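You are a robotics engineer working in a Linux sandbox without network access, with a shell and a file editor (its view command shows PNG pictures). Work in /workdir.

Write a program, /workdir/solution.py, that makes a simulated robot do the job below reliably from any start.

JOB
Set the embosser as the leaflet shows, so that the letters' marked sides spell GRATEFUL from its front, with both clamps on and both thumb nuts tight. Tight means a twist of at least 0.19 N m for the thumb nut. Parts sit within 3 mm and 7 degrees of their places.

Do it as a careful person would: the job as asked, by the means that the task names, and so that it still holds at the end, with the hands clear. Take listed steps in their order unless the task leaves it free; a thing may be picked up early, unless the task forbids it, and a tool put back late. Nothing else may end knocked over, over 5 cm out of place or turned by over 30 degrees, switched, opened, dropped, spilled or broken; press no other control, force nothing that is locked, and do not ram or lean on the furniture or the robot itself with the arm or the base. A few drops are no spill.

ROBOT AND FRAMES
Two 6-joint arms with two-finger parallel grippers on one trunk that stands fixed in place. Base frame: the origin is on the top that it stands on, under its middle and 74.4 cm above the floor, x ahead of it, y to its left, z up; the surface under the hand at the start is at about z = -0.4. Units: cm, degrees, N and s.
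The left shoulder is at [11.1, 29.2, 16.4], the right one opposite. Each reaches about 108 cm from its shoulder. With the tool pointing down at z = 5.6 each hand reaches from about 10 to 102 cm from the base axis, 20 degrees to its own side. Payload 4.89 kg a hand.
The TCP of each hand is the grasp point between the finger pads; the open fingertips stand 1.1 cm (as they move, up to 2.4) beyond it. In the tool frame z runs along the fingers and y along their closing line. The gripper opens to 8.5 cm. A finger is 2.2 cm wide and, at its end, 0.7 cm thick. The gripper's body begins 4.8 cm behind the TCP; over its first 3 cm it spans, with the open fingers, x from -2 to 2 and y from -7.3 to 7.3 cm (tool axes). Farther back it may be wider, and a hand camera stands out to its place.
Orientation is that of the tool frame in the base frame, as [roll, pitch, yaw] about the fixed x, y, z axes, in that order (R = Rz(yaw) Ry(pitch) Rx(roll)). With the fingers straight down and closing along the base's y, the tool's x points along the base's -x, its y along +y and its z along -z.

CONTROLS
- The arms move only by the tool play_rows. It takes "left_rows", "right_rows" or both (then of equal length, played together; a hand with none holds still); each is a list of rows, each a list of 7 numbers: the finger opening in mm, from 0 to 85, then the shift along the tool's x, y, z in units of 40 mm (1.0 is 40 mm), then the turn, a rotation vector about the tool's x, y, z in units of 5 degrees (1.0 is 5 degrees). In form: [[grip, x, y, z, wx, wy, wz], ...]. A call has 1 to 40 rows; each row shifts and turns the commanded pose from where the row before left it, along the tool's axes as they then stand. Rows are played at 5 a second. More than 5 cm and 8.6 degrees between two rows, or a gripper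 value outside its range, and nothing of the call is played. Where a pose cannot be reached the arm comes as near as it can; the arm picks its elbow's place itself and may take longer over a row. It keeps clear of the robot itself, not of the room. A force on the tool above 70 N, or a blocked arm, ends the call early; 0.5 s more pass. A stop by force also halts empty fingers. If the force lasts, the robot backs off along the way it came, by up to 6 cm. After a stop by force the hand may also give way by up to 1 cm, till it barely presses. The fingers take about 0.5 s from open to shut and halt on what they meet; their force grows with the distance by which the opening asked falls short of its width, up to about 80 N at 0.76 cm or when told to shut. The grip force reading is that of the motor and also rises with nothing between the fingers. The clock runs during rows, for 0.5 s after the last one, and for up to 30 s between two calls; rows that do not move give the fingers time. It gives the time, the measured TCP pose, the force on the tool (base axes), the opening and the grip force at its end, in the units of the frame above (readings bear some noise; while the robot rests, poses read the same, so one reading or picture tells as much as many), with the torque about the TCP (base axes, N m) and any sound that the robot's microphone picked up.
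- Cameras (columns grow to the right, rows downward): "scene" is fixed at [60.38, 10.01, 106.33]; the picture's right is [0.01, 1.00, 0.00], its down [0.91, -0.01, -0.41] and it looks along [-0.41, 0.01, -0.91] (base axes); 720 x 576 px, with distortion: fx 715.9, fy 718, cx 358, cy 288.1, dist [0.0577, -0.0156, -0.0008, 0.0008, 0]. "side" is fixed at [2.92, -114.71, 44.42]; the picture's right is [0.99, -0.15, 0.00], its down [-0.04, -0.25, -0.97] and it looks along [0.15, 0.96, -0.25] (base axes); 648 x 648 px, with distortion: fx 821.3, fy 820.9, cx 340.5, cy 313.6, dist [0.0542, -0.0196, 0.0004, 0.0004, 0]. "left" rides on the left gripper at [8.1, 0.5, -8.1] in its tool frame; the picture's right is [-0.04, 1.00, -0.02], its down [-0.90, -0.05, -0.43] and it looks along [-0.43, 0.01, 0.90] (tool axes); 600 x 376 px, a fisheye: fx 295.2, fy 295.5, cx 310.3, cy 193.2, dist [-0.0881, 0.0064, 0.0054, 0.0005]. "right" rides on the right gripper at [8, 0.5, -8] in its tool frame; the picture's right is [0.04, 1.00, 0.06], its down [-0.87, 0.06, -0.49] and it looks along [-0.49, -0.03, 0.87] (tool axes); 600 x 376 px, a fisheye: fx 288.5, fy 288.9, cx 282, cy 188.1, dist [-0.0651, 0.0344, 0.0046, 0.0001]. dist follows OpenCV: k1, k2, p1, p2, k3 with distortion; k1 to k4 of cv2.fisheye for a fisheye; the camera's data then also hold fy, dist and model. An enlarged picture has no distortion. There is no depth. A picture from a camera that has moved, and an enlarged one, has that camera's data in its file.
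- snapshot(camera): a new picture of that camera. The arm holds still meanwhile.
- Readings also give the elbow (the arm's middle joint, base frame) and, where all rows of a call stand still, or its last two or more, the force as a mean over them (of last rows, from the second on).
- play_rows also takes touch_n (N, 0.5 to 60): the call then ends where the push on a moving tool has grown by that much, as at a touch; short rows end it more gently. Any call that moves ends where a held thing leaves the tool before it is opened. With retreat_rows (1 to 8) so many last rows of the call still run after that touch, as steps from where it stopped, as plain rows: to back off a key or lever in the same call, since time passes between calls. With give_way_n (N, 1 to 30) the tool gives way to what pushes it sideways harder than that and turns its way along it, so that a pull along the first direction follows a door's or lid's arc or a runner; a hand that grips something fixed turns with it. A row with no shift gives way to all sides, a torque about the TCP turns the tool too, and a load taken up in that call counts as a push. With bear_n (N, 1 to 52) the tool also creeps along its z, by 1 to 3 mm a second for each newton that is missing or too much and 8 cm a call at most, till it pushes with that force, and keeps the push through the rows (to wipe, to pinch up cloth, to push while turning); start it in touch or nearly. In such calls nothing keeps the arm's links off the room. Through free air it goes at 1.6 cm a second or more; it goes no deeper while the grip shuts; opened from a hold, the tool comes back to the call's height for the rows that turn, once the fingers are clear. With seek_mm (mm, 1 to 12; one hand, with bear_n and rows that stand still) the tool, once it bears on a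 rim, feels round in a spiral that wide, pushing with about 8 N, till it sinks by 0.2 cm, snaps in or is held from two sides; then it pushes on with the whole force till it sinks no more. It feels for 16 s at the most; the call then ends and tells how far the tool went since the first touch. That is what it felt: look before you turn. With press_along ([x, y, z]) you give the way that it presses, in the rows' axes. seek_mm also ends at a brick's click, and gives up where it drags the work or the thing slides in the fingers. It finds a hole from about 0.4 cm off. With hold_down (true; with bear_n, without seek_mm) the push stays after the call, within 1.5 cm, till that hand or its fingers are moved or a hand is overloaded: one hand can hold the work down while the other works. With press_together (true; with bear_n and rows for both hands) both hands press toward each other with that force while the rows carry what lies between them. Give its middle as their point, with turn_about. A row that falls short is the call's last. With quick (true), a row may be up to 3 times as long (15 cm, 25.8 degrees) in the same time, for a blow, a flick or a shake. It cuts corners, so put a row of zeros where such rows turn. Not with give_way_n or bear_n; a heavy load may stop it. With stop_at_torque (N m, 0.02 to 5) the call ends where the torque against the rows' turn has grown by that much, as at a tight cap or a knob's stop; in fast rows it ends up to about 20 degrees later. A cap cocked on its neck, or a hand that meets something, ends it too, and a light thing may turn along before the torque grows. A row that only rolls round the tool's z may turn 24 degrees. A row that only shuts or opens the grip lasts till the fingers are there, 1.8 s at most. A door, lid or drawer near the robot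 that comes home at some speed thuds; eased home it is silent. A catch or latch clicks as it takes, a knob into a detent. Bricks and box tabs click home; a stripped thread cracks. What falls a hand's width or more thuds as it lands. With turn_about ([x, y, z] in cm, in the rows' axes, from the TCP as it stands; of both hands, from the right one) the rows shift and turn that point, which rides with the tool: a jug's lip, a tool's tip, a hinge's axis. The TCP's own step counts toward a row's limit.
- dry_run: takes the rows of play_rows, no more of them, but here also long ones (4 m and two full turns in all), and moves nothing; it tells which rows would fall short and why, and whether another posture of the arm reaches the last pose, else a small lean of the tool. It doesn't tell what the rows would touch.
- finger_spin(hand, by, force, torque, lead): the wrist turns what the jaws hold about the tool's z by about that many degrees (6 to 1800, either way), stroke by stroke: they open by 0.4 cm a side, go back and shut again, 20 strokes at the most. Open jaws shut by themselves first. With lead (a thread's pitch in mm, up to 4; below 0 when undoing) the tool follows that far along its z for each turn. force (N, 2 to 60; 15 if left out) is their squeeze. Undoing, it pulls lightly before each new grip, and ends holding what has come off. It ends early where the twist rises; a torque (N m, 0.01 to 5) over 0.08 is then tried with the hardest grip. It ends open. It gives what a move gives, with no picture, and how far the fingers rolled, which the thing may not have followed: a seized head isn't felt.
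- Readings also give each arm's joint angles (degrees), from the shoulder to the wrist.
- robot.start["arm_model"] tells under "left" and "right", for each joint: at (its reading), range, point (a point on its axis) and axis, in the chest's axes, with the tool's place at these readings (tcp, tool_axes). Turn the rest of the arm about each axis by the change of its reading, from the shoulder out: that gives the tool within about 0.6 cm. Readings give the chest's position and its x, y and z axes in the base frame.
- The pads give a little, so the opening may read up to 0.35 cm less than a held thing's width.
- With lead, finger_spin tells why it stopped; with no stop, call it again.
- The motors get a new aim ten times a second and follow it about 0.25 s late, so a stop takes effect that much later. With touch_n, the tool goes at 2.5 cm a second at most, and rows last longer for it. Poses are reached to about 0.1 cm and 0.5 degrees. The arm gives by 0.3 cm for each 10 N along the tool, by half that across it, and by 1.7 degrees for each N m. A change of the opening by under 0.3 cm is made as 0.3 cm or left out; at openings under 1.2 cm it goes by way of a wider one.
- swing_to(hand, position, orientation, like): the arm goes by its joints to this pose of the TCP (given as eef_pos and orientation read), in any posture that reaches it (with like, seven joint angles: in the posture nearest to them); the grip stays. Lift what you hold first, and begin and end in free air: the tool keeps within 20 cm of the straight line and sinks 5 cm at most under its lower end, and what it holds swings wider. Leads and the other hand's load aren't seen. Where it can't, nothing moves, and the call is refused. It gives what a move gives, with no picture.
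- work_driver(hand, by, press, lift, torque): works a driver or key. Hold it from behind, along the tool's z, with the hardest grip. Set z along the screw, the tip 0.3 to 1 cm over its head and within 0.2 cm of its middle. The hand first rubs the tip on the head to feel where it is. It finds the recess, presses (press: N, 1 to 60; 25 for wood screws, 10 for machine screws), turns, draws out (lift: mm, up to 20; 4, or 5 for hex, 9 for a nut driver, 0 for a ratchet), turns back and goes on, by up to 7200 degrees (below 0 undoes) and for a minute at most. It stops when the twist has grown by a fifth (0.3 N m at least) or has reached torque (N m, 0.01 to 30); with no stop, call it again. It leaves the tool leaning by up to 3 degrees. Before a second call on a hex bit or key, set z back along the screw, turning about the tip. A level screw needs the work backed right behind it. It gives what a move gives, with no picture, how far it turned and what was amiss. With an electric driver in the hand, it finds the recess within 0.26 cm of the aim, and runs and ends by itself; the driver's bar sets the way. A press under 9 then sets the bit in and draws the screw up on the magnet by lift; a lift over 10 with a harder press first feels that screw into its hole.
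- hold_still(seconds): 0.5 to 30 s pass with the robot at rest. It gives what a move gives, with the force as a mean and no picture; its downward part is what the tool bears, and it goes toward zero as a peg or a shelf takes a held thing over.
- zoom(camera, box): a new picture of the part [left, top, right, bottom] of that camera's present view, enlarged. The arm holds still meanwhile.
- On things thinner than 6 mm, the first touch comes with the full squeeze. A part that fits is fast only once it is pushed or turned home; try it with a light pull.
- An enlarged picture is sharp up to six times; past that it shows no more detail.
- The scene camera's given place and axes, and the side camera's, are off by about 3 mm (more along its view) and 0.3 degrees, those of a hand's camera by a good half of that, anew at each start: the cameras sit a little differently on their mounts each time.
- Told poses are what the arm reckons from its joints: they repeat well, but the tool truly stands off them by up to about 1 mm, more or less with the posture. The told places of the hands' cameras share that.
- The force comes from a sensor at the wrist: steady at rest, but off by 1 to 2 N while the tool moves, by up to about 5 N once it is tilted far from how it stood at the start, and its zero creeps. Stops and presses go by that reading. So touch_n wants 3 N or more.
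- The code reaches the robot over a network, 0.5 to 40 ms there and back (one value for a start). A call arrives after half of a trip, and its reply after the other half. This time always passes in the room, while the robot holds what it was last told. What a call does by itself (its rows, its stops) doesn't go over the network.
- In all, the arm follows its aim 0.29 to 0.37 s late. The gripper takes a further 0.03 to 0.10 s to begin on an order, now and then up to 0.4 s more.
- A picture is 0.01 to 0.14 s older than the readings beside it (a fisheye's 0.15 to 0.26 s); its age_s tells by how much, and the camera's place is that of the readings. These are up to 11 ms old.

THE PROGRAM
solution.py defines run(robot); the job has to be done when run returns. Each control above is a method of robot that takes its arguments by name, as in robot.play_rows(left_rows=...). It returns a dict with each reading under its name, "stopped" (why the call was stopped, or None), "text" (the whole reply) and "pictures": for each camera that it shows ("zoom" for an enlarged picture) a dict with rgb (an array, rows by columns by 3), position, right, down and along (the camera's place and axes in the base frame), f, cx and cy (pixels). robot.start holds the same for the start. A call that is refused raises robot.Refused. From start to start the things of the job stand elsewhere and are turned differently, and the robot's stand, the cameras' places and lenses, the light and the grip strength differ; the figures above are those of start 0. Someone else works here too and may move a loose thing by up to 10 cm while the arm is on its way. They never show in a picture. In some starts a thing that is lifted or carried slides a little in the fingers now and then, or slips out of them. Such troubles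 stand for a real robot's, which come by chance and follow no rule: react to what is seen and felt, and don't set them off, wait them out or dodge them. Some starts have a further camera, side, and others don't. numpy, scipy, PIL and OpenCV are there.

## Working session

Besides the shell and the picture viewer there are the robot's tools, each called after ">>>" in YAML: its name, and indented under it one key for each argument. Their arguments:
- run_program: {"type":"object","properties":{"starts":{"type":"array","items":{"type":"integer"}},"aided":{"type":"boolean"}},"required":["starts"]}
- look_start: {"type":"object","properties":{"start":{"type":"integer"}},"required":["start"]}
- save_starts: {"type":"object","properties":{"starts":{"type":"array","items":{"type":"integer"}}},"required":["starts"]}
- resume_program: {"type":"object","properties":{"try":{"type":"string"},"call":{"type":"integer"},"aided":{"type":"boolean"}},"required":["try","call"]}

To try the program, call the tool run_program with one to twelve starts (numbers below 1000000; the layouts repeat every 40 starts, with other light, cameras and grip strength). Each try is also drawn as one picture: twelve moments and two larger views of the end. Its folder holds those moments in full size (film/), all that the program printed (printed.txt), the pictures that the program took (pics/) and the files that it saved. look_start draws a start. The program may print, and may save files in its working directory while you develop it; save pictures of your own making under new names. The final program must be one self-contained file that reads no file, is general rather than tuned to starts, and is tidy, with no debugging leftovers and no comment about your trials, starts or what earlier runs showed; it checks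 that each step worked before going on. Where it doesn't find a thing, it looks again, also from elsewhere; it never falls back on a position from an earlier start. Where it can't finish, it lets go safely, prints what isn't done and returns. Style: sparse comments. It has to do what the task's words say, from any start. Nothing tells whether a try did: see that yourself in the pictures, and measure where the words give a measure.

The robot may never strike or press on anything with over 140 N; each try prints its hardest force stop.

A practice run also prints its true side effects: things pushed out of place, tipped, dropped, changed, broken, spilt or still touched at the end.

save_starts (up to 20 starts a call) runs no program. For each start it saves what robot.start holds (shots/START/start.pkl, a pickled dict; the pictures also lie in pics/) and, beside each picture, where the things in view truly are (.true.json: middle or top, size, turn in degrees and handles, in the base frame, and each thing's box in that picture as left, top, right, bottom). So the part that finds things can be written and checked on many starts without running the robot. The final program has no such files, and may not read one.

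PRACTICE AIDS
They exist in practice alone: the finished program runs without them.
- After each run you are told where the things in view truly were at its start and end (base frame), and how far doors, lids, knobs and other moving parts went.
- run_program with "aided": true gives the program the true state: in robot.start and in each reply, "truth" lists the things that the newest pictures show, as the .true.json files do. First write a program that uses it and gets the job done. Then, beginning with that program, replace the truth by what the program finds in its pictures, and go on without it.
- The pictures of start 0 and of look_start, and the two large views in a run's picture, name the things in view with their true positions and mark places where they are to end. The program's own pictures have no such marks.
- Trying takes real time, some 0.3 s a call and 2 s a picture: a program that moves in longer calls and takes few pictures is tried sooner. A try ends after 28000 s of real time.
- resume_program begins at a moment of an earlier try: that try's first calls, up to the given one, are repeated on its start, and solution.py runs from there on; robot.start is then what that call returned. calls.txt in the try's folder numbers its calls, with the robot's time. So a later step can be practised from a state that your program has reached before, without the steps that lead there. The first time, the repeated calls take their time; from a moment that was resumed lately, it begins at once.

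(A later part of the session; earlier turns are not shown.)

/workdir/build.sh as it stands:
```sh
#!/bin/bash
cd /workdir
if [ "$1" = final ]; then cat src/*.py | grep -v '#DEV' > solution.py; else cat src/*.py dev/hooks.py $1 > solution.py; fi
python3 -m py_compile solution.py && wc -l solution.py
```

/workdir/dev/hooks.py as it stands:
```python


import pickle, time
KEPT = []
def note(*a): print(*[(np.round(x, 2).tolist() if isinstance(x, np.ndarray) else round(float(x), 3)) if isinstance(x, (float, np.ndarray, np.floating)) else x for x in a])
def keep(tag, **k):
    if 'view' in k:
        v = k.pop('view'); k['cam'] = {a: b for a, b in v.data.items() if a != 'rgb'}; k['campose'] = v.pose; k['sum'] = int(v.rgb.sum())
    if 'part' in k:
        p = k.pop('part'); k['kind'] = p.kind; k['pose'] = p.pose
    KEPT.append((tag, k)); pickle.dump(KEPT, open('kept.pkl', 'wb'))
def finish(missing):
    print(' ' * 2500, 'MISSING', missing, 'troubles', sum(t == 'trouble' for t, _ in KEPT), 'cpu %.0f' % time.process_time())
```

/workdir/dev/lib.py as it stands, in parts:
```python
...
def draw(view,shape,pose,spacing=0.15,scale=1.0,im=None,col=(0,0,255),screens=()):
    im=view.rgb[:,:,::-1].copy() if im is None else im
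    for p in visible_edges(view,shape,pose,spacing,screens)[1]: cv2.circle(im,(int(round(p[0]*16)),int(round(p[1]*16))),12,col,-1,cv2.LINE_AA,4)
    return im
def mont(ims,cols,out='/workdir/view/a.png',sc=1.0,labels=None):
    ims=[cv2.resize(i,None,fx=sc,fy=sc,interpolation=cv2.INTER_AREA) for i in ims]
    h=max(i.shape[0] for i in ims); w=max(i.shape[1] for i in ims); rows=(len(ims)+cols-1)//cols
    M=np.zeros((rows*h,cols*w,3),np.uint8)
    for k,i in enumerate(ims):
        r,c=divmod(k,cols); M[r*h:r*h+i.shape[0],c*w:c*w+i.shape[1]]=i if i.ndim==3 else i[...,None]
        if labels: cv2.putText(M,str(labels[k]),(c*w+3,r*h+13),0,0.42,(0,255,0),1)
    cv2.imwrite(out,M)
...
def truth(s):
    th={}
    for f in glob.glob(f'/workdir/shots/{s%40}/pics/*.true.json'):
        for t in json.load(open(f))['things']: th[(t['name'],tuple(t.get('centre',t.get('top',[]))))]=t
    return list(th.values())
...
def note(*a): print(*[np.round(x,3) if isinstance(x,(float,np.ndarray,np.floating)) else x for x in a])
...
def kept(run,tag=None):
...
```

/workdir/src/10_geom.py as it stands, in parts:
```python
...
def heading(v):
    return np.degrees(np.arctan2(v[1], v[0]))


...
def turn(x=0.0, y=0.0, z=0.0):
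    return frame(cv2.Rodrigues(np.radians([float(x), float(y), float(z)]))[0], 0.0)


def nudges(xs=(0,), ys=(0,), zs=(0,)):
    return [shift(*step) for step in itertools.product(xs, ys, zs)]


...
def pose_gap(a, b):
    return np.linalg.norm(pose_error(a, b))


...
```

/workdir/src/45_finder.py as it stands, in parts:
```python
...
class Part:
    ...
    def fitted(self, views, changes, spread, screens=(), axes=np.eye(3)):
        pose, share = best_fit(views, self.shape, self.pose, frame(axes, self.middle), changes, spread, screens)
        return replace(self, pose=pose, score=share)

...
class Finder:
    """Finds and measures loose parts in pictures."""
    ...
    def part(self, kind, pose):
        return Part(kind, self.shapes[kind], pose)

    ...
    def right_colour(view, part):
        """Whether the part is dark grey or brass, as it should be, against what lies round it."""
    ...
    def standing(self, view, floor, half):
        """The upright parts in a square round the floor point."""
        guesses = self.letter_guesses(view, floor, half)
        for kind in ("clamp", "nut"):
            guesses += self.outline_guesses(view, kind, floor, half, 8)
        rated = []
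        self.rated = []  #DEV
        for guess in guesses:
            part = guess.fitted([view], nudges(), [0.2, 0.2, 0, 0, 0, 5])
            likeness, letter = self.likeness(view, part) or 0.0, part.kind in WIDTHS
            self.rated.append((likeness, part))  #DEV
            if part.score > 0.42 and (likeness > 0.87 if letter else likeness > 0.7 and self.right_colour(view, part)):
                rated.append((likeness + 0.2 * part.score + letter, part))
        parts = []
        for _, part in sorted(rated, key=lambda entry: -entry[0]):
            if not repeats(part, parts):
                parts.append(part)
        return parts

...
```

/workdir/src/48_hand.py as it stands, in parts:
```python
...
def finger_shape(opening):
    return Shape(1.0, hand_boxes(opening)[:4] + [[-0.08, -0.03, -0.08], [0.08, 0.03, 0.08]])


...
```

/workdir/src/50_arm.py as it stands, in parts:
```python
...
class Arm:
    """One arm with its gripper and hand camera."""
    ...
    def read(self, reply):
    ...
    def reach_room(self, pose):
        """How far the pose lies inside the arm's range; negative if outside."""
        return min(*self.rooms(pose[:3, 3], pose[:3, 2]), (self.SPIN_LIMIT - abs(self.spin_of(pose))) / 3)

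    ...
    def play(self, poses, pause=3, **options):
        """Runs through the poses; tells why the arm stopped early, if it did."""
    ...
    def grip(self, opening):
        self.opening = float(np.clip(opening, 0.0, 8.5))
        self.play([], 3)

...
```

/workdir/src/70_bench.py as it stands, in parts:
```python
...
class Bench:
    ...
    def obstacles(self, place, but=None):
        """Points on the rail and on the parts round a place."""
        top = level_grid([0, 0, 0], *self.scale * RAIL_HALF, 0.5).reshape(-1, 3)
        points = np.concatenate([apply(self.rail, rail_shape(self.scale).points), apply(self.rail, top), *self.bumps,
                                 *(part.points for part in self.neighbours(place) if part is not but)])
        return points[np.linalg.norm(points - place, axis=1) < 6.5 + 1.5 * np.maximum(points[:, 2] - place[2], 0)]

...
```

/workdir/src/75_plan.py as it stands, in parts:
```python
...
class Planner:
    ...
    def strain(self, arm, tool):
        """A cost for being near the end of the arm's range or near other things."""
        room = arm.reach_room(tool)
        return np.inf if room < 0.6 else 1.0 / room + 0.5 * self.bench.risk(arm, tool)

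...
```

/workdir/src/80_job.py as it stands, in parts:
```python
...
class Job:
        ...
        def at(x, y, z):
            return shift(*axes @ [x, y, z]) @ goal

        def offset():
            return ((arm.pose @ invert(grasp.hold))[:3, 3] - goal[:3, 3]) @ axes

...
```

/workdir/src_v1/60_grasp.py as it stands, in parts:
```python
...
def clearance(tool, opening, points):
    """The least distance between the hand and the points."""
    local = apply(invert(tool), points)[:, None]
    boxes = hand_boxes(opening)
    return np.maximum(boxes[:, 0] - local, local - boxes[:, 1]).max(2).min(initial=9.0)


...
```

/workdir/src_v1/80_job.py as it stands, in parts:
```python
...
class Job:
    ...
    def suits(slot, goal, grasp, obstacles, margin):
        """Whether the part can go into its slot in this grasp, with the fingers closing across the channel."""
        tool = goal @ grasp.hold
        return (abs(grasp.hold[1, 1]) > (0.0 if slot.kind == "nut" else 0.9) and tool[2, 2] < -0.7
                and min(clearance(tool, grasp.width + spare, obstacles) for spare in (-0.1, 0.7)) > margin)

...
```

```bash
cd /workdir && python3 - <<'E'
import re
f='src/45_finder.py'; s=open(f).read()
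s=s.replace("""            if part.score > 0.42 and (likeness > 0.87 if letter else likeness > 0.7 and self.right_colour(view, part)):
""","""            if letter and part.score > 0.55 and likeness > 0.85 \\
                    or not letter and part.score > 0.42 and likeness > (0.7 if self.right_colour(view, part) else 0.8):
""")
open(f,'w').write(s)
f='src/80_job.py'; s=open(f).read()
s=s.replace("""            if clearance(goal @ grasp.hold, arm.width + 0.3, bench.obstacles(middle)) < -0.1 \\
                    or self.planner.strain(arm, goal @ grasp.hold) == np.inf and pose_gap(at(*offset()), part.pose) > 1:
""","""            tool = goal @ grasp.hold
            if clearance(tool, arm.width + 0.3, bench.obstacles(middle)) < -0.1 or arm.reach_room(tool) < 0:
""")
open(f,'w').write(s)
E
./build.sh
```

```text
1864 solution.py
```

>>> run_program:
  starts: [7]

```text
start 7: the program ran to its end; ended at 970 s after 558 calls; force stops 0; side effects: none; picture: runs/017_start7/film.png
truly, at the start (base frame, cm): letter g stamp middle [24.5, 29.9, 1.4], turned -84.0 degrees; letter r stamp middle [27.2, 33.2, 1.4], turned 38.0 degrees; letter a stamp middle [20.1, 33.4, 1.4], turned 157.0 degrees; letter t stamp middle [23.7, -27.4, 1.3], turned -53.0 degrees; letter e stamp middle [36.1, 34.7, 1.4], turned 41.0 degrees; letter f stamp middle [27.6, 27.6, 1.4], turned -89.0 degrees; letter u stamp middle [31.9, 36.3, 1.4], turned 17.0 degrees; letter l stamp middle [27.7, 41.2, 1.4], turned -3.0 degrees; end clamp middle [28.4, -24.9, 1.1], turned 103.0 degrees; end clamp middle [33.3, -24.9, 1.1], turned 104.0 degrees; thumb nut middle [23.1, -19.2, 0.6], turned 142.0 degrees; thumb nut middle [22.8, -32.1, 0.6], turned -165.0 degrees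; leaflet middle [58.1, -3.5, 12.6], turned -86.0 degrees; bead jar middle [64.0, -37.2, 4.6], turned 150.0 degrees; letter p stamp middle [31.8, 30.5, 1.3], turned -135.0 degrees; clamp tray middle [28.5, -25.8, 0.0], turned -88.0 degrees
truly, at the end (base frame, cm): letter g stamp middle [34.2, 9.3, 2.6], turned -89.0 degrees; letter r stamp middle [34.2, 7.4, 2.6], turned -89.0 degrees; letter a stamp middle [34.2, 5.5, 2.6], turned -89.0 degrees; letter t stamp middle [34.3, 3.6, 2.6], turned -89.0 degrees; letter e stamp middle [34.3, 2.0, 2.6], turned -89.0 degrees; letter f stamp middle [34.3, 0.4, 2.6], turned -89.0 degrees; letter u stamp middle [34.3, -1.3, 2.6], turned -89.0 degrees; letter l stamp middle [34.4, -3.0, 2.6], turned -89.0 degrees; end clamp middle [34.0, 13.1, 2.4], turned -89.0 degrees; end clamp middle [34.4, -6.5, 2.4], turned 91.0 degrees; thumb nut middle [34.0, 14.5, 2.9], turned 99.0 degrees; thumb nut middle [34.4, -8.0, 2.9], turned -115.0 degrees; leaflet middle [58.1, -3.5, 12.6], turned -86.0 degrees; clamp tray middle [28.5, -25.8, 0.0], turned -89.0 degrees
                                                                                                                                                                                                                                                                                                                                                                                                                                                                                                                                                                                                                                                                                                                                                                                                                                                                                                                                                                                                                                                                                                                                                                                                                                                                                                                               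                                                                                                                                                                                                                                                                                                                                                                                                                                                                                                                                                                                                                                                                                                                                                                                                                                                                                                                                                                                                                                                                                                                                                                                                                                        MISSING [] troubles 1 cpu 41
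```

```bash
cd /workdir && grep -v '^$' runs/017_start7/printed.txt | cut -c1-260
```

```text
CAL left 0.964 [0.26, -0.18, -0.06] [-0.0, 0.0, -0.15]
CAL right 0.971 [-0.01, 0.06, 0.49] [0.0, -0.0, -0.04]
rail 0.328 [34.46, 3.42, 1.18] -89.093 1.08
view share 0.787 [34.2, 3.17, 1.12] -89.239
view share 0.797 [34.19, 3.34, 1.15] -89.133
rail ends [34.01, 14.51, 1.26] [34.32, -8.0, 1.29]
RAIL left [34.16, 3.26, 1.27] -89.222 1.072
stock [28.79, 34.36] K:0.94/0.65 L:0.98/0.86 F:0.98/0.86 U:0.99/0.78 G:0.98/0.82 R:0.98/0.85 A:0.98/0.81 P:0.98/0.76 E:0.97/0.75 | 
stock [28.74, -25.68] T:0.98/0.73 clamp:0.80/0.67 clamp:0.85/0.71 nut:0.95/0.58 nut:0.95/0.65 | 
stock [28.44, -24.79] T:0.98/0.72 clamp:0.87/0.68 clamp:0.86/0.70 nut:0.94/0.61 nut:0.95/0.64 | 
PLAN left clamp left [3.48, 0.0, 3.57] lean 0.0 0.0 open 0.9 cost -0.174 -0.066 [34.01, 14.51, 1.27] [0.0, 0.0, 1.0]
  close clamp [-0.23, -0.03, -0.37, 0.0, 0.0, -0.02] z 0.059 0.784 0.932
  grip [28.38, -25.08, 0.76] 102.714 1.91 1.929 [-0.1, 0.3, 0.8] 47.9
  carry top 4.5
  held [0.06, -0.04, 0.17, 0.11, -1.26, 0.04] 0.877 0.9 1.91
  drift [0.09, -0.0, -0.04, 0.0, 0.0, 0.04] 0.816
  down True [-0.04, 0.03, 2.02] [-0.3, 0.6, -0.6]
  held [-0.0, 0.03, -0.01, -0.06, -0.16, -0.1] 0.87 0.901 1.91
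  drift [0.09, 0.01, -0.07, 0.0, 0.0, 0.03] 0.827
  down True [0.08, 0.05, 2.05] [-0.2, -0.5, 1.3]
  held [0.0, -0.01, -0.01, -0.12, 0.1, 0.08] 0.866 0.898 1.91
  drift [0.1, 0.01, -0.08, 0.0, 0.0, 0.03] 0.83
  down True [0.16, 0.03, 2.06] [0.0, -0.3, 1.1]
  held [0.01, 0.0, 0.02, 0.01, 0.05, 0.02] 0.863 0.897 1.91
  drift [0.08, 0.02, -0.06, 0.0, 0.0, 0.03] 0.821
  down True [-0.07, 0.01, -0.05] [0.0, 0.1, 1.3]
  drift [0.08, 0.02, -0.08, 0.0, 0.0, -0.04] 0.841
SEAT left clamp [0.03, -0.03, 0.0, 0.45] 0.698 1.0 87.5
resync [-0.02, -0.09, 0.32, -0.0, 0.06, 0.0]
stock [24.44, 29.95] F:0.96/0.78 K:0.95/0.60 U:0.97/0.79 R:0.97/0.78 G:0.97/0.82 L:0.97/0.81 A:0.97/0.84 P:0.98/0.83 E:0.97/0.86 | L:0.94/0.39 L:0.91/0.36
PLAN letter G right [0.3, 0.0, 3.57] lean 0.0 0.0 open 0.9 cost -0.335 -0.243 [34.08, 9.21, 1.27] [0.0, 0.0, 1.0]
  close G [-0.09, -0.11, -0.09, 0.0, 0.0, 0.28] z 0.338 0.966 0.935
  grip [24.5, 29.83, 1.4] -84.01 1.91 1.929 [-0.4, -0.2, 0.2] 47.5
  carry top 4.5
  held [-0.08, 0.01, -0.07, 0.28, 0.71, -0.62] 0.781 0.916 1.91
  drift [0.06, 0.09, -0.08, 0.0, 0.0, -0.15] 0.813
  down True [0.34, 0.03, 0.04] [-0.1, -0.4, 0.3]
  held [0.06, 0.01, -0.0, 0.35, 0.09, 0.08] 0.879 0.915 1.91
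  side False [-0.08, 0.07, 0.02] [-0.7, -0.8, -0.1]
  drift [0.06, 0.09, -0.11, 0.0, 0.0, -0.14] 0.883
SEAT letter G [-0.12, 0.03, 0.0, 0.17] 0.905 0.932 133.3
stock [27.39, 33.11] F:0.97/0.87 P:0.97/0.81 U:0.97/0.74 L:0.98/0.79 R:0.96/0.79 A:0.97/0.84 E:0.97/0.86 | K:0.90/0.51 L:0.91/0.36 L:0.90/0.36 L:0.91/0.43
PLAN letter R right [0.3, 0.0, 3.57] lean 0.0 0.0 open 0.9 cost -0.463 -0.287 [34.11, 7.31, 1.27] [0.0, 0.0, 1.0]
  close R [0.01, 0.12, -0.13, 0.0, 0.0, -0.03] z 0.298 0.963 0.931
  grip [27.24, 33.2, 1.4] 37.91 1.91 1.929 [-0.9, -0.7, 0.0] 47.2
  carry top 4.5
  held [0.03, -0.02, -0.12, 0.14, -0.52, 0.25] 0.852 0.901 1.91
  drift [0.02, 0.06, -0.13, 0.0, 0.0, -0.17] 0.877
  down True [0.35, 0.04, 0.04] [0.0, 0.0, 0.3]
  held [-0.03, 0.01, -0.0, -0.08, 0.19, -0.11] 0.912 0.928 1.91
  side False [-0.07, 0.06, 0.03] [-0.7, -0.8, -0.2]
  drift [0.02, 0.08, -0.11, 0.0, 0.0, -0.14] 0.831
SEAT letter R [-0.1, 0.04, 0.0, -0.04] 0.827 0.92 163.6
resync [0.07, 0.2, 0.09, 0.06, -0.04, -0.04]
stock [20.23, 33.33] A:0.97/0.85 F:0.97/0.73 P:0.97/0.78 L:0.97/0.78 K:0.94/0.56 U:0.96/0.83 | L:0.93/0.36
PLAN letter A right [0.15, 0.0, 3.57] lean 0.0 0.0 open 0.9 cost -0.655 -0.493 [34.13, 5.36, 1.27] [0.0, 0.0, 1.0]
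  close A [0.12, 0.0, -0.13, 0.0, 0.0, -0.17] z 0.301 0.968 0.932
  grip [20.19, 33.36, 1.4] 156.123 1.91 1.929 [-0.1, -0.4, 0.4] 47.3
  carry top 4.5
  held [0.11, -0.0, -0.13, 0.14, -0.56, -0.06] 0.821 0.945 1.91
  drift [-0.0, 0.07, -0.11, 0.0, 0.0, -0.15] 0.895
  down True [0.31, -0.0, -0.03] [-0.4, -0.3, 0.3]
  held [-0.09, 0.03, -0.0, 0.06, 0.62, -0.06] 0.945 0.945 1.91
  side False [-0.05, 0.07, 0.07] [-0.5, -0.1, -0.1]
  drift [0.0, 0.08, -0.11, 0.0, 0.0, -0.16] 0.814
SEAT letter A [0.0, 0.04, 0.0, -0.1] 0.868 0.931 200.2
resync [-0.21, -0.23, 0.25, 0.04, -0.02, -0.0]
resync [0.07, -0.11, -0.45, -0.02, -0.04, -0.02]
stock [23.7, -27.35] T:0.98/0.77 clamp:0.86/0.66 nut:0.95/0.55 nut:0.95/0.64 | L:0.91/0.37
PLAN letter T left [0.45, 0.0, 3.57] lean 0.0 0.0 open 0.9 cost -0.238 -0.139 [34.16, 3.46, 1.27] [0.0, 0.0, 1.0]
  close T [0.06, -0.05, -0.1, 0.0, 0.0, 0.1] z 0.327 0.959 0.936
  grip [23.64, -27.4, 1.4] -52.761 1.91 1.929 [-0.3, 0.5, 0.8] 47.4
  carry top 4.5
  held [0.07, 0.05, -0.07, 0.43, -0.41, 0.21] 0.861 0.939 1.91
  drift [0.0, 0.06, -0.04, 0.0, 0.0, 0.0] 0.855
  down True [0.44, 0.04, -0.04] [-0.2, 0.3, 1.1]
  held [-0.13, -0.01, -0.0, -0.17, 0.52, -0.17] 0.906 0.929 1.91
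  side False [-0.13, 0.01, 0.04] [-1.0, 0.2, 0.7]
  drift [-0.0, 0.06, -0.06, 0.0, 0.0, -0.01] 0.866
SEAT letter T [-0.02, 0.03, 0.0, -0.19] 0.826 0.947 249.9
stock [36.19, 34.54] L:0.98/0.88 F:0.97/0.85 P:0.98/0.77 E:0.96/0.80 U:0.99/0.88 K:0.94/0.64 | 
PLAN letter E left [0.6, 0.0, 3.57] lean 0.0 0.0 open 0.9 cost -0.122 0.097 [34.18, 1.82, 1.27] [0.0, 0.0, 1.0]
  close E [-0.07, -0.03, -0.07, 0.0, 0.0, -0.38] z 0.362 0.969 0.918
  grip [36.04, 34.59, 1.4] 41.174 1.91 1.929 [-0.1, 0.8, 1.2] 47.1
  carry top 4.5
  held [-0.01, 0.01, -0.0, -0.49, -0.65, -0.27] 0.827 0.903 1.91
  drift [-0.0, 0.05, -0.06, 0.0, 0.0, -0.01] 0.868
  down True [0.36, 0.02, 0.03] [-0.8, 0.1, 1.3]
  held [-0.03, -0.0, -0.0, 0.0, 0.17, 0.03] 0.916 0.9 1.91
  side False [-0.16, 0.02, 0.06] [-1.1, 0.3, 0.7]
  drift [0.0, 0.04, -0.07, 0.0, 0.0, 0.0] 0.854
SEAT letter E [-0.11, 0.02, 0.0, 0.31] 0.875 0.915 284.1
stock [27.68, 27.71] P:0.97/0.76 F:0.97/0.87 U:0.98/0.76 | L:0.92/0.41 L:0.87/0.39 K:0.94/0.53
PLAN letter F right [0.45, 0.0, 3.57] lean 0.0 0.0 open 0.9 cost -0.239 -0.142 [34.2, 0.3, 1.27] [0.0, 0.0, 1.0]
  close F [-0.07, -0.09, -0.12, 0.0, 0.0, 0.0] z 0.307 0.892 0.934
  grip [27.68, 27.58, 1.4] -89.66 1.91 1.929 [-0.5, -0.7, 0.4] 47.0
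  carry top 4.5
  held [0.01, 0.05, -0.0, 0.06, -1.55, -0.36] 0.84 0.933 1.91
  drift [0.0, 0.1, -0.07, 0.0, 0.0, -0.17] 0.831
  down True [0.33, 0.04, 0.05] [-1.2, -0.3, 0.9]
  held [-0.0, 0.01, 0.0, -0.05, 2.61, -0.07] 0.802 0.937 1.91
  side False [-0.07, 0.06, 0.06] [-2.1, -0.5, -0.1]
  drift [0.0, 0.1, -0.08, 0.0, 0.0, -0.13] 0.857
SEAT letter F [-0.09, 0.04, 0.0, 0.03] 0.915 0.944 331.2
stock [32.11, 36.2] L:0.98/0.80 P:0.96/0.85 U:0.98/0.81 | K:0.84/0.65 L:0.90/0.37
PLAN letter U right [0.3, 0.0, 3.57] lean 0.0 0.0 open 0.9 cost -0.52 -0.348 [34.23, -1.39, 1.27] [0.0, 0.0, 1.0]
  close U [-0.1, 0.06, -0.14, 0.0, 0.0, 0.08] z 0.292 0.942 0.961
  grip [32.03, 36.33, 1.4] 16.576 1.91 1.929 [-0.5, -1.0, 0.6] 47.3
  carry top 4.5
  held [-0.02, 0.01, -0.02, 0.01, 0.26, -0.57] 0.795 0.923 1.91
  drift [-0.0, 0.11, -0.11, 0.0, 0.0, -0.11] 0.788
  down True [0.35, 0.03, 0.06] [-0.6, 0.3, 1.1]
  held [-0.08, 0.0, -0.0, 0.38, 0.75, 0.04] 0.859 0.929 1.91
  side False [-0.11, 0.04, 0.07] [-2.2, -0.9, 0.2]
  drift [0.02, 0.11, -0.08, 0.0, 0.0, -0.14] 0.845
SEAT letter U [-0.12, 0.03, 0.0, 0.18] 0.915 0.955 363.4
stock [27.9, 41.13] L:0.97/0.80 P:0.97/0.79 | K:0.94/0.48 L:0.92/0.38
PLAN letter L right [0.6, 0.0, 3.57] lean 0.0 0.0 open 0.9 cost -0.054 0.221 [34.25, -3.02, 1.27] [0.0, 0.0, 1.0]
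  close L [-0.12, 0.05, -0.13, 0.0, 0.0, 0.28] z 0.298 0.902 0.957
  grip [27.84, 41.16, 1.4] -2.995 1.91 1.929 [-0.4, -0.1, 1.0] 47.3
  carry top 4.5
  held [-0.03, 0.01, -0.01, 0.3, -1.46, 0.27] 0.722 0.892 1.91
  drift [0.02, 0.11, -0.1, 0.0, 0.0, -0.13] 0.823
  down True [0.4, -0.06, 0.11] [-1.1, -0.5, 0.6]
  held [-0.08, 0.03, 0.0, 0.13, 2.5, 0.04] 0.67 0.878 1.91
  side False [-0.09, -0.01, 0.04] [-1.4, -0.8, 0.4]
  drift [0.01, 0.11, -0.1, 0.0, 0.0, -0.14] 0.864
SEAT letter L [-0.03, 0.04, 0.0, -0.06] 0.892 0.96 395.0
stock [33.24, -24.81] clamp:0.83/0.67 nut:0.96/0.72 nut:0.96/0.62 | L:0.93/0.36
PLAN right clamp right [3.03, -0.0, 3.57] lean 0.0 0.0 open 0.9 cost -0.015 0.176 [34.32, -8.0, 1.27] [0.0, 0.0, 1.0]
  close clamp [0.08, -0.06, -0.07, 0.0, 0.0, 0.1] z 0.356 0.8 0.903
  grip [33.37, -24.93, 1.19] 104.341 1.91 1.929 [-0.3, -0.6, 0.6] 47.3
  carry top 4.5
  held [0.12, -0.0, -0.27, 0.36, -2.85, -1.09] 0.794 0.647 1.91
  drift [-0.0, -0.08, -0.13, 0.0, 0.0, -0.36] 0.636
  down True [0.04, 0.03, 0.07] [0.6, -0.3, 1.3]
  drift [-0.02, -0.1, -0.07, 0.0, 0.0, -0.13] 0.725
SEAT right clamp [-0.02, -0.03, 0.0, 0.5] 0.81 1.0 423.1
stock [23.18, -19.24] nut:0.97/0.71 | 
PLAN left thumb nut right [0.0, 0.0, 2.66] lean 0.0 0.0 open 0.9 cost 0.113 0.55 [34.01, 14.51, 2.35] [0.0, 0.0, 1.0]
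  close nut [-0.09, 0.08, -0.03, 0.0, 0.0, -0.0] z 0.397 0.922 0.984
left thumb nut: the fingers met something beside the part
stock [23.15, -19.26] nut:0.97/0.72 | 
stock [23.18, -19.21] nut:0.97/0.73 | 
PLAN left thumb nut right [0.0, 0.0, 2.66] lean 0.0 0.0 open 0.9 cost 0.151 0.584 [34.01, 14.51, 2.35] [0.0, 0.0, 1.0]
  close nut [-0.03, 0.07, 0.01, 0.0, 0.0, -0.0] z 0.44 0.911 0.97
  grip [23.13, -19.17, 0.68] -0.01 2.77 2.765 [-0.8, -0.4, 3.5] 47.4
  carry top 4.5
  held [0.0, 0.09, -0.1, -0.43, -0.17, -0.0] 0.914 0.629 2.77
  drift [0.0, 0.07, -0.11, 0.0, 0.0, -0.11] 0.847
  down True [0.0, -0.01, 0.46] [-0.1, -0.5, 1.1]
  drift [0.04, 0.08, -0.09, 0.0, 0.0, -0.12] 0.87
SEAT left thumb nut [0.0, -0.01, 0.48, -0.0] 0.871 1.0 467.4
TURN left thumb nut right 11 0.0
  drift [0.02, 0.09, -0.11, 0.0, 0.0, -0.23] 0.719
  seated 22 0.07 [-1.1, -0.3, 0.5] 2.77 667.4
  twists [-0.05, 0.06, 0.04, 0.16, 0.19, 0.11, 0.01, 0.11, 0.23, 0.29, 0.42] [0.7, 0.7, 0.3] 75.0
  drift [0.03, 0.09, -0.09, 0.0, 0.0, -0.23] 0.781
SEAT left thumb nut [0.01, -0.0, -0.06, -0.0] 0.818 1.0 689.7
resync [0.25, 0.17, -0.37, 0.04, -0.06, -0.02]
resync [0.12, 0.18, 0.51, 0.04, 0.08, -0.05]
stock [22.79, -32.13] nut:0.95/0.62 | L:0.90/0.36
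PLAN right thumb nut left [0.0, 0.0, 2.66] lean 0.0 0.0 open 0.9 cost 0.113 0.213 [34.32, -8.0, 2.35] [0.0, 0.0, 1.0]
  close nut [0.07, -0.13, 0.01, 0.0, 0.0, 0.0] z 0.444 0.92 0.976
  grip [22.78, -32.07, 0.68] -0.007 2.67 2.765 [0.3, 0.5, 0.3] 46.8
  carry top 4.5
  held [-0.02, -0.03, -0.06, -0.27, -0.34, -0.01] 0.923 0.694 2.67
  drift [-0.01, 0.07, -0.07, 0.0, 0.0, -0.0] 0.881
  down True [0.03, -0.02, 0.44] [0.3, 0.6, 1.0]
  drift [-0.03, 0.08, -0.06, 0.0, 0.0, 0.03] 0.882
SEAT right thumb nut [-0.0, -0.01, 0.48, -0.0] 0.868 1.0 739.7
TURN right thumb nut left 11 0.0
  drift [-0.03, 0.01, -0.03, 0.0, 0.0, 0.04] 0.778
  seated 22 -0.179 [0.0, 1.1, 0.4] 2.67 942.4
  twists [0.23, 0.22, 0.33] [-0.6, -3.9, 0.2] 79.1
  drift [-0.02, 0.02, -0.05, 0.0, 0.0, 0.07] 0.78
SEAT right thumb nut [0.04, 0.0, -0.13, 0.0] 0.768 1.0 955.8
  drift [0.03, -0.02, -0.03, 0.0, 0.0, 0.05] 0.765
SEAT left clamp [0.02, -0.08, 0.0, 0.48] 0.811 1.0 959.5
  drift [0.03, -0.02, -0.03, 0.0, 0.0, 0.05] 0.766
SEAT letter G [-0.11, 0.06, 0.0, -0.65] 0.827 0.951 959.5
  drift [0.03, -0.02, -0.03, 0.0, 0.0, 0.05] 0.766
SEAT left thumb nut [-0.01, 0.01, -0.14, 0.0] 0.759 1.0 959.5
  drift [0.0, -0.0, -0.04, 0.0, 0.0, 0.04] 0.798
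SEAT letter R [-0.03, 0.07, 0.0, 0.38] 0.765 0.961 962.0
  drift [0.0, -0.0, -0.04, 0.0, 0.0, 0.04] 0.798
SEAT letter A [-0.07, 0.06, 0.0, 1.13] 0.747 0.955 962.0
  drift [-0.0, 0.0, -0.04, 0.0, 0.0, 0.04] 0.797
SEAT letter T [-0.09, 0.06, 0.0, 1.57] 0.798 0.953 962.0
  drift [-0.0, 0.0, -0.04, 0.0, 0.0, 0.04] 0.797
SEAT letter E [-0.13, 0.06, 0.0, -0.75] 0.767 0.929 962.0
  drift [-0.0, 0.0, -0.04, 0.0, 0.0, 0.04] 0.798
SEAT letter F [-0.0, 0.06, 0.0, 0.04] 0.749 0.785 962.0
  drift [-0.01, -0.0, -0.04, 0.0, 0.0, 0.02] 0.789
SEAT letter U [-0.1, 0.06, 0.0, 0.65] 0.835 0.964 965.1
  drift [-0.01, -0.0, -0.04, 0.0, 0.0, 0.02] 0.789
SEAT letter L [-0.03, 0.06, 0.0, 0.62] 0.86 0.973 965.1
  drift [0.01, -0.0, -0.04, 0.0, 0.0, 0.02] 0.79
SEAT right clamp [0.07, 0.01, 0.0, 0.06] 0.786 1.0 965.1
  drift [-0.01, 0.0, -0.04, 0.0, 0.0, 0.02] 0.79
SEAT right thumb nut [0.02, 0.02, -0.14, 0.0] 0.763 1.0 965.1
The embosser is set.
                                                                                                                                                                                                                                                                    
```

```bash
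cd /workdir && grep -n "def tighten" -A45 src_v1/80_job.py | cut -c1-170; cat > /tmp/a.py <<'E'
exec(open('/workdir/dev/lib.py').read())
K=kept(17); sc=[k for k in K if k['tag']=='cal'][0]['scale']; F=Finder(sc)
ims=[];lab=[]
for k in K:
    if k['tag'] in('close','held','seat') and k['kind']=='clamp' and len(ims)<9:
        if k['tag']=='held' and lab[-1].startswith('held'): continue
        p=F.part('clamp',k['pose']); scr=[(finger_shape(k['width']),k['tool'])]
        q=p.fitted([k['view']],nudges((-.3,0,.3),(-.3,0,.3)),[.3,.3,.3,0,0,4],scr)
        ims.append(draw(k['view'],p.shape,q.pose,screens=scr)); lab.append(k['tag']+' %.2f'%q.score)
    if k['tag']=='trouble': tr=k['view'].rgb[:,:,::-1].copy()
mont(ims[:5]+[tr],3,sc=0.85,labels=lab[:5]+['trouble'])
E
python3 /tmp/a.py
```

```text
188:    def tighten(self, slot):
189-        bench = self.bench
190-        options = [(cost + 0.5 * (arm is not bench.active), arm, arc)
191-                   for arm in bench.arms for cost, arc in self.strokes(arm, slot)[:1]]
192-        for _, arm, _ in sorted(options, key=lambda option: option[0]):
193-            bench.use(arm)
194-            for _, arc in self.strokes(arm, slot):
195-                if arm.reaches(arc[0]) and arm.reaches(arc[-1]):
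196-                    self.run_down(arm, arc)
197-                    slot.tight = True
198-                    arm.move(shift(z=4) @ arm.aim, step=1.5)
199-                    self.confirm(arm, slot)
200-                    return
201-        raise Trouble(f"no hand can turn the {slot.name}")
202-
203-    def run_down(self, arm, arc):
204-        """Spins the nut down with a light grip, then twists it with a firm one until it is tight."""
205-        width = 2 * NUT_RADIUS * self.bench.scale
206-        arm.opening = width + 0.6
207-        arm.go(shift(z=3) @ arc[0], arc[0][2, 3] + 4)
208-        if arm.feel(arc[:1], 5):
209-            raise Trouble("the fingers met something beside the nut")
210-        seated = False
211-        for stroke in range(450 // len(arc)):
212-            arm.play([pose for pose in arc[::-1] if pose_gap(pose, arc[0]) < pose_gap(arm.aim, arc[0]) - 0.1], 0)
213-            zero = arm.torque[2]
214-            arm.grip(width - (0.75 if seated else 0.35))
215-            if not arm.holding:
216-                raise Trouble("the nut is not between the fingers")
217-            twist = 0.0
218-            if seated:
219-                for a, b in zip(arc, arc[1:]):
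220-                    for part in (0.25, 0.5, 0.75, 1.0):
221-                        if twist < self.TWIST:
222-                            leg = part * pose_error(a, b)
223-                            arm.play([a @ shift(*leg[:3]) @ turn(*5 * leg[3:])], 1)
224-                            twist = arm.torque[2] - zero
225-                            note('   twist', twist, arm.force, arm.width)  #DEV
226-            else:
227-                seated = arm.play(arc[1:], 0, stop_at_torque=0.1) is not None or arm.torque[2] - zero > 0.1
228-                if seated or stroke < 2: note('  stroke', stroke, seated, arm.torque[2] - zero, arm.force, arm.width, arm.reply['time'])  #DEV
229-            arm.grip(width + 0.6)
230-            if twist >= self.TWIST:
231-                return
232-        raise Trouble("the nut did not get tight")
233-
```

View /workdir/view/a.png

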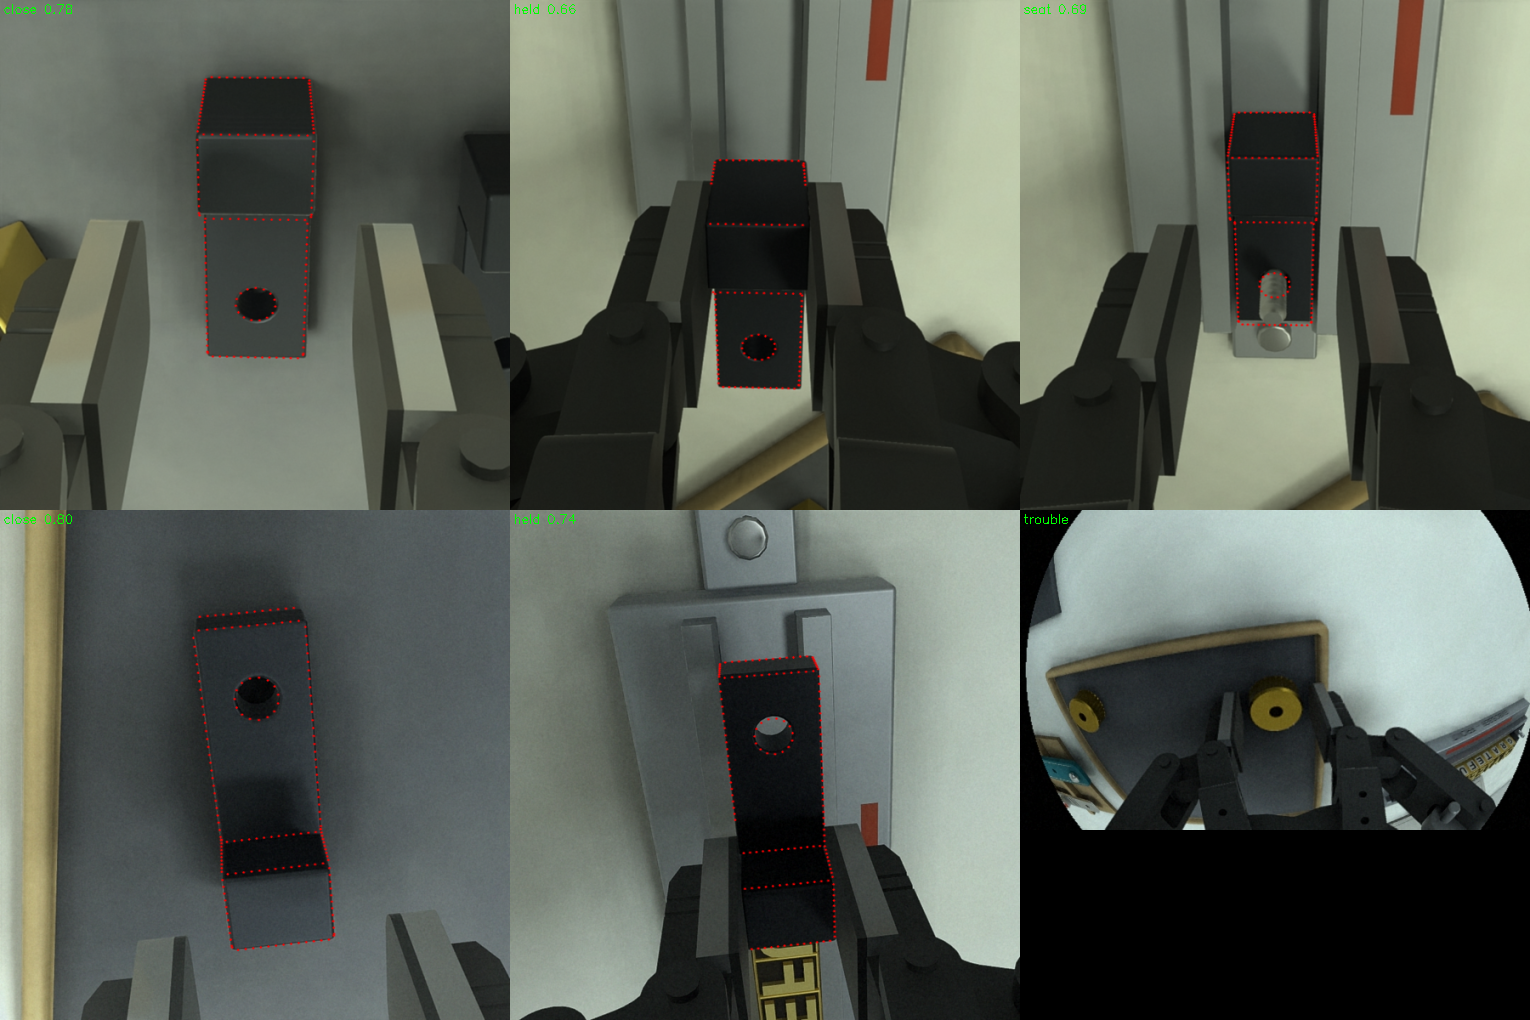

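```bash
cd /workdir && grep -h -A14 "stroke .* True" runs/016_start7/printed.txt runs/016_start4/printed.txt | grep -E "stroke|twist" | cut -c1-100; cat > /tmp/a.py <<'E'
exec(open('/workdir/dev/lib.py').read())
for s in (0,3,7,12):
    for t in truth(s):
        if 'tray' in t['name'] or t['name'] in('thumb nut',): print(s,{k:v for k,v in t.items() if k!='box'})
E
python3 /tmp/a.py; sed -n 330,350p runs/017_start7/calls.txt | cut -c1-200
```

```text
  stroke 22 True -0.06 [-1.9, -1.6, 0.5] 2.67 757.3
   twist 0.17 [-0.1, -1.1, 0.3] 2.77
   twist 0.14 [0.7, 0.0, -0.2] 2.77
   twist 0.24 [-2.1, -2.4, 2.8] 2.77
   twist 0.36 [-2.4, -2.4, 2.7] 2.77
  stroke 22 True -0.11 [0.5, 0.8, 0.6] 2.67 1045.5
   twist 0.16 [-0.3, 0.0, 0.3] 2.77
   twist 0.01 [0.7, 1.3, 0.5] 2.77
   twist 0.34 [1.0, 1.2, 0.5] 2.77
  stroke 27 True -0.03 [1.2, 0.3, -0.5] 2.65 954.5
   twist -0.05 [-3.4, -2.8, 4.4] 2.65
   twist 0.18 [1.7, 0.1, 0.4] 2.65
   twist 0.23 [-1.1, -1.4, 3.9] 2.65
   twist 0.15 [3.2, 0.9, -0.2] 2.65
   twist 0.16 [1.9, -0.1, 0.2] 2.65
   twist 0.28 [2.6, 0.3, -0.2] 2.65
   twist 0.33 [3.2, 1.2, -0.3] 2.65
  stroke 27 True -0.15 [0.6, 0.3, 0.4] 2.58 1270.2
   twist 0.01 [0.5, -0.1, -0.2] 2.65
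   twist 0.3 [-0.1, -0.5, 0.2] 2.65
   twist 0.24 [-0.3, -0.5, 0.2] 2.65
   twist 0.2 [0.2, 0.3, 0.0] 2.65
   twist 0.15 [0.5, 0.4, -0.1] 2.58
   twist 0.29 [0.5, 0.0, 0.3] 2.58
   twist 0.45 [0.2, 0.5, 0.0] 2.55
0 {'name': 'thumb nut', 'centre': [11.5, -13.2, 0.8], 'size': [2.7, 2.7, 1.3], 'yaw': -34.0, 'tilt': 0, 'foot_top_z': [0.1, 1.4]}
0 {'name': 'thumb nut', 'centre': [14.6, -24.4, 0.8], 'size': [2.7, 2.7, 1.3], 'yaw': -62.0, 'tilt': 0, 'foot_top_z': [0.1, 1.4]}
3 {'name': 'thumb nut', 'centre': [19.5, -25.3, 0.5], 'size': [2.7, 2.7, 1.3], 'yaw': 73.0, 'tilt': 0, 'foot_top_z': [-0.2, 1.1]}
3 {'name': 'thumb nut', 'centre': [19.9, -36.0, 0.5], 'size': [2.7, 2.7, 1.3], 'yaw': 74.0, 'tilt': 0, 'foot_top_z': [-0.2, 1.1]}
7 {'name': 'thumb nut', 'centre': [23.1, -19.2, 0.6], 'size': [2.8, 2.8, 1.3], 'yaw': 142.0, 'tilt': 0, 'foot_top_z': [-0.1, 1.3]}
7 {'name': 'thumb nut', 'centre': [22.8, -32.1, 0.6], 'size': [2.8, 2.8, 1.3], 'yaw': -165.0, 'tilt': 0, 'foot_top_z': [-0.1, 1.3]}
7 {'name': 'clamp tray', 'centre': [28.5, -25.8, 0.0], 'size': [19.5, 18.5, 1.1], 'yaw': -88.0, 'tilt': 0, 'foot_top_z': [-0.5, 0.6]}
12 {'name': 'thumb nut', 'centre': [21.0, 28.4, 0.3], 'size': [2.5, 2.5, 1.2], 'yaw': -62.0, 'tilt': 0, 'foot_top_z': [-0.4, 0.9]}
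12 {'name': 'thumb nut', 'centre': [19.9, 18.2, 0.3], 'size': [2.5, 2.5, 1.2], 'yaw': 162.0, 'tilt': 0, 'foot_top_z': [-0.4, 0.9]}
330 523.5 s play_rows
331 526.2 s play_rows
332 527.6 s play_rows
333 530.6 s play_rows
334 532.1 s play_rows
335 534.7 s play_rows
336 536.1 s play_rows
337 538.7 s play_rows
338 540.6 s play_rows
339 543.2 s play_rows
340 544.6 s play_rows
341 547.3 s play_rows
342 548.7 s play_rows
343 551.3 s play_rows
344 552.7 s play_rows
345 555.4 s play_rows
346 557.0 s play_rows
347 559.6 s play_rows
348 561.1 s play_rows
349 563.7 s play_rows
350 564.9 s play_rows
```

```bash
cd /workdir && grep -n -E " 66[0-9]\.| 67[0-3]\." runs/017_start7/calls.txt; cat > /tmp/x1.py <<'E'

def run(robot):
    Arm.calibrate = lambda self, view: None
    arm = Arm(robot, 'right')
    width = 2.765
    def rest(tag, n=4):
        out = [arm.torque[2]]
        for _ in range(n):
            arm.read(robot.hold_still(seconds=0.5)); out.append(arm.torque[2])
        note(tag, np.array(out), arm.force, heading(arm.pose[:3, 0]), heading(arm.aim[:3, 0]), arm.width)
    arm.grip(width + .6); rest('open')
    arm.play([arm.aim @ turn(z=-30)], 0); rest('back')
    print(arm.reply['text'])
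    arm.grip(width - .85); rest('grip')
    for i in range(22):
        arm.play([arm.aim @ turn(z=1.5)], 2); rest('step %d' % i, 3)
    print(arm.reply['text'])
    arm.grip(width + .6); rest('open')
E
./build.sh /tmp/x1.py
```

```text
394:394 660.4 s play_rows
395:395 663.0 s play_rows
396:396 664.4 s play_rows
397:397 667.4 s play_rows
398:398 668.9 s play_rows
399:399 671.5 s play_rows
400:400 672.9 s play_rows
1882 solution.py
```

>>> resume_program:
  try: "017_start7"
  call: 397

```text
start 7: the program crashed; ended at 667 s after 0 calls; force stops 0; side effects: type nut0 is still touched; picture: runs/018_start7/film.png
truly, at the start (base frame, cm): letter g stamp middle [24.5, 29.9, 1.4], turned -84.0 degrees; letter r stamp middle [27.2, 33.2, 1.4], turned 38.0 degrees; letter a stamp middle [20.1, 33.4, 1.4], turned 157.0 degrees; letter t stamp middle [23.7, -27.4, 1.3], turned -53.0 degrees; letter e stamp middle [36.1, 34.7, 1.4], turned 41.0 degrees; letter f stamp middle [27.6, 27.6, 1.4], turned -89.0 degrees; letter u stamp middle [31.9, 36.3, 1.4], turned 17.0 degrees; letter l stamp middle [27.7, 41.2, 1.4], turned -3.0 degrees; end clamp middle [28.4, -24.9, 1.1], turned 103.0 degrees; end clamp middle [33.3, -24.9, 1.1], turned 104.0 degrees; thumb nut middle [23.1, -19.2, 0.6], turned 142.0 degrees; thumb nut middle [22.8, -32.1, 0.6], turned -165.0 degrees; leaflet middle [58.1, -3.5, 12.6], turned -86.0 degrees; bead jar middle [64.0, -37.2, 4.6], turned 150.0 degrees; letter p stamp middle [31.8, 30.5, 1.3], turned -135.0 degrees; clamp tray middle [28.5, -25.8, 0.0], turned -88.0 degrees
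truly, at the end (base frame, cm): letter g stamp middle [34.2, 9.3, 2.6], turned -89.0 degrees; letter r stamp middle [34.2, 7.4, 2.6], turned -89.0 degrees; letter a stamp middle [34.2, 5.5, 2.6], turned -89.0 degrees; letter t stamp middle [34.3, 3.6, 2.6], turned -89.0 degrees; letter e stamp middle [34.3, 2.0, 2.6], turned -89.0 degrees; letter f stamp middle [34.3, 0.4, 2.6], turned -89.0 degrees; letter u stamp middle [34.3, -1.3, 2.6], turned -89.0 degrees; letter l stamp middle [34.4, -3.0, 2.6], turned -89.0 degrees; end clamp middle [34.0, 13.1, 2.4], turned -89.0 degrees; end clamp middle [34.4, -6.5, 2.4], turned 91.0 degrees; thumb nut middle [34.0, 14.5, 2.9], turned 106.0 degrees; thumb nut middle [22.8, -32.0, 0.6], turned -165.0 degrees; letter p stamp middle [31.8, 30.5, 1.3], turned -135.0 degrees; type tray middle [28.4, 34.0, 0.1], turned -135.0 degrees; letter k stamp middle [24.9, 37.4, 1.2], turned -135.0 degrees; leaflet middle [58.1, -3.5, 12.6], turned -86.0 degrees
Traceback (most recent call last):
  File "solution.py", line 1868, in run
    arm = Arm(robot, 'right')
  File "solution.py", line 794, in __init__
    self.lens = View(start["pictures"][side])
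                     ~~~~~~~~~~~~~~~~~^^^^^^
KeyError: 'right'
```

```bash
cd /workdir && sed -i "s|    Arm.calibrate = lambda self, view: None|    Arm.calibrate = lambda self, view: None\n    robot.start['pictures'].update(robot.snapshot(camera='right')['pictures'])|" /tmp/x1.py && ./build.sh /tmp/x1.py
```

```text
1883 solution.py
```

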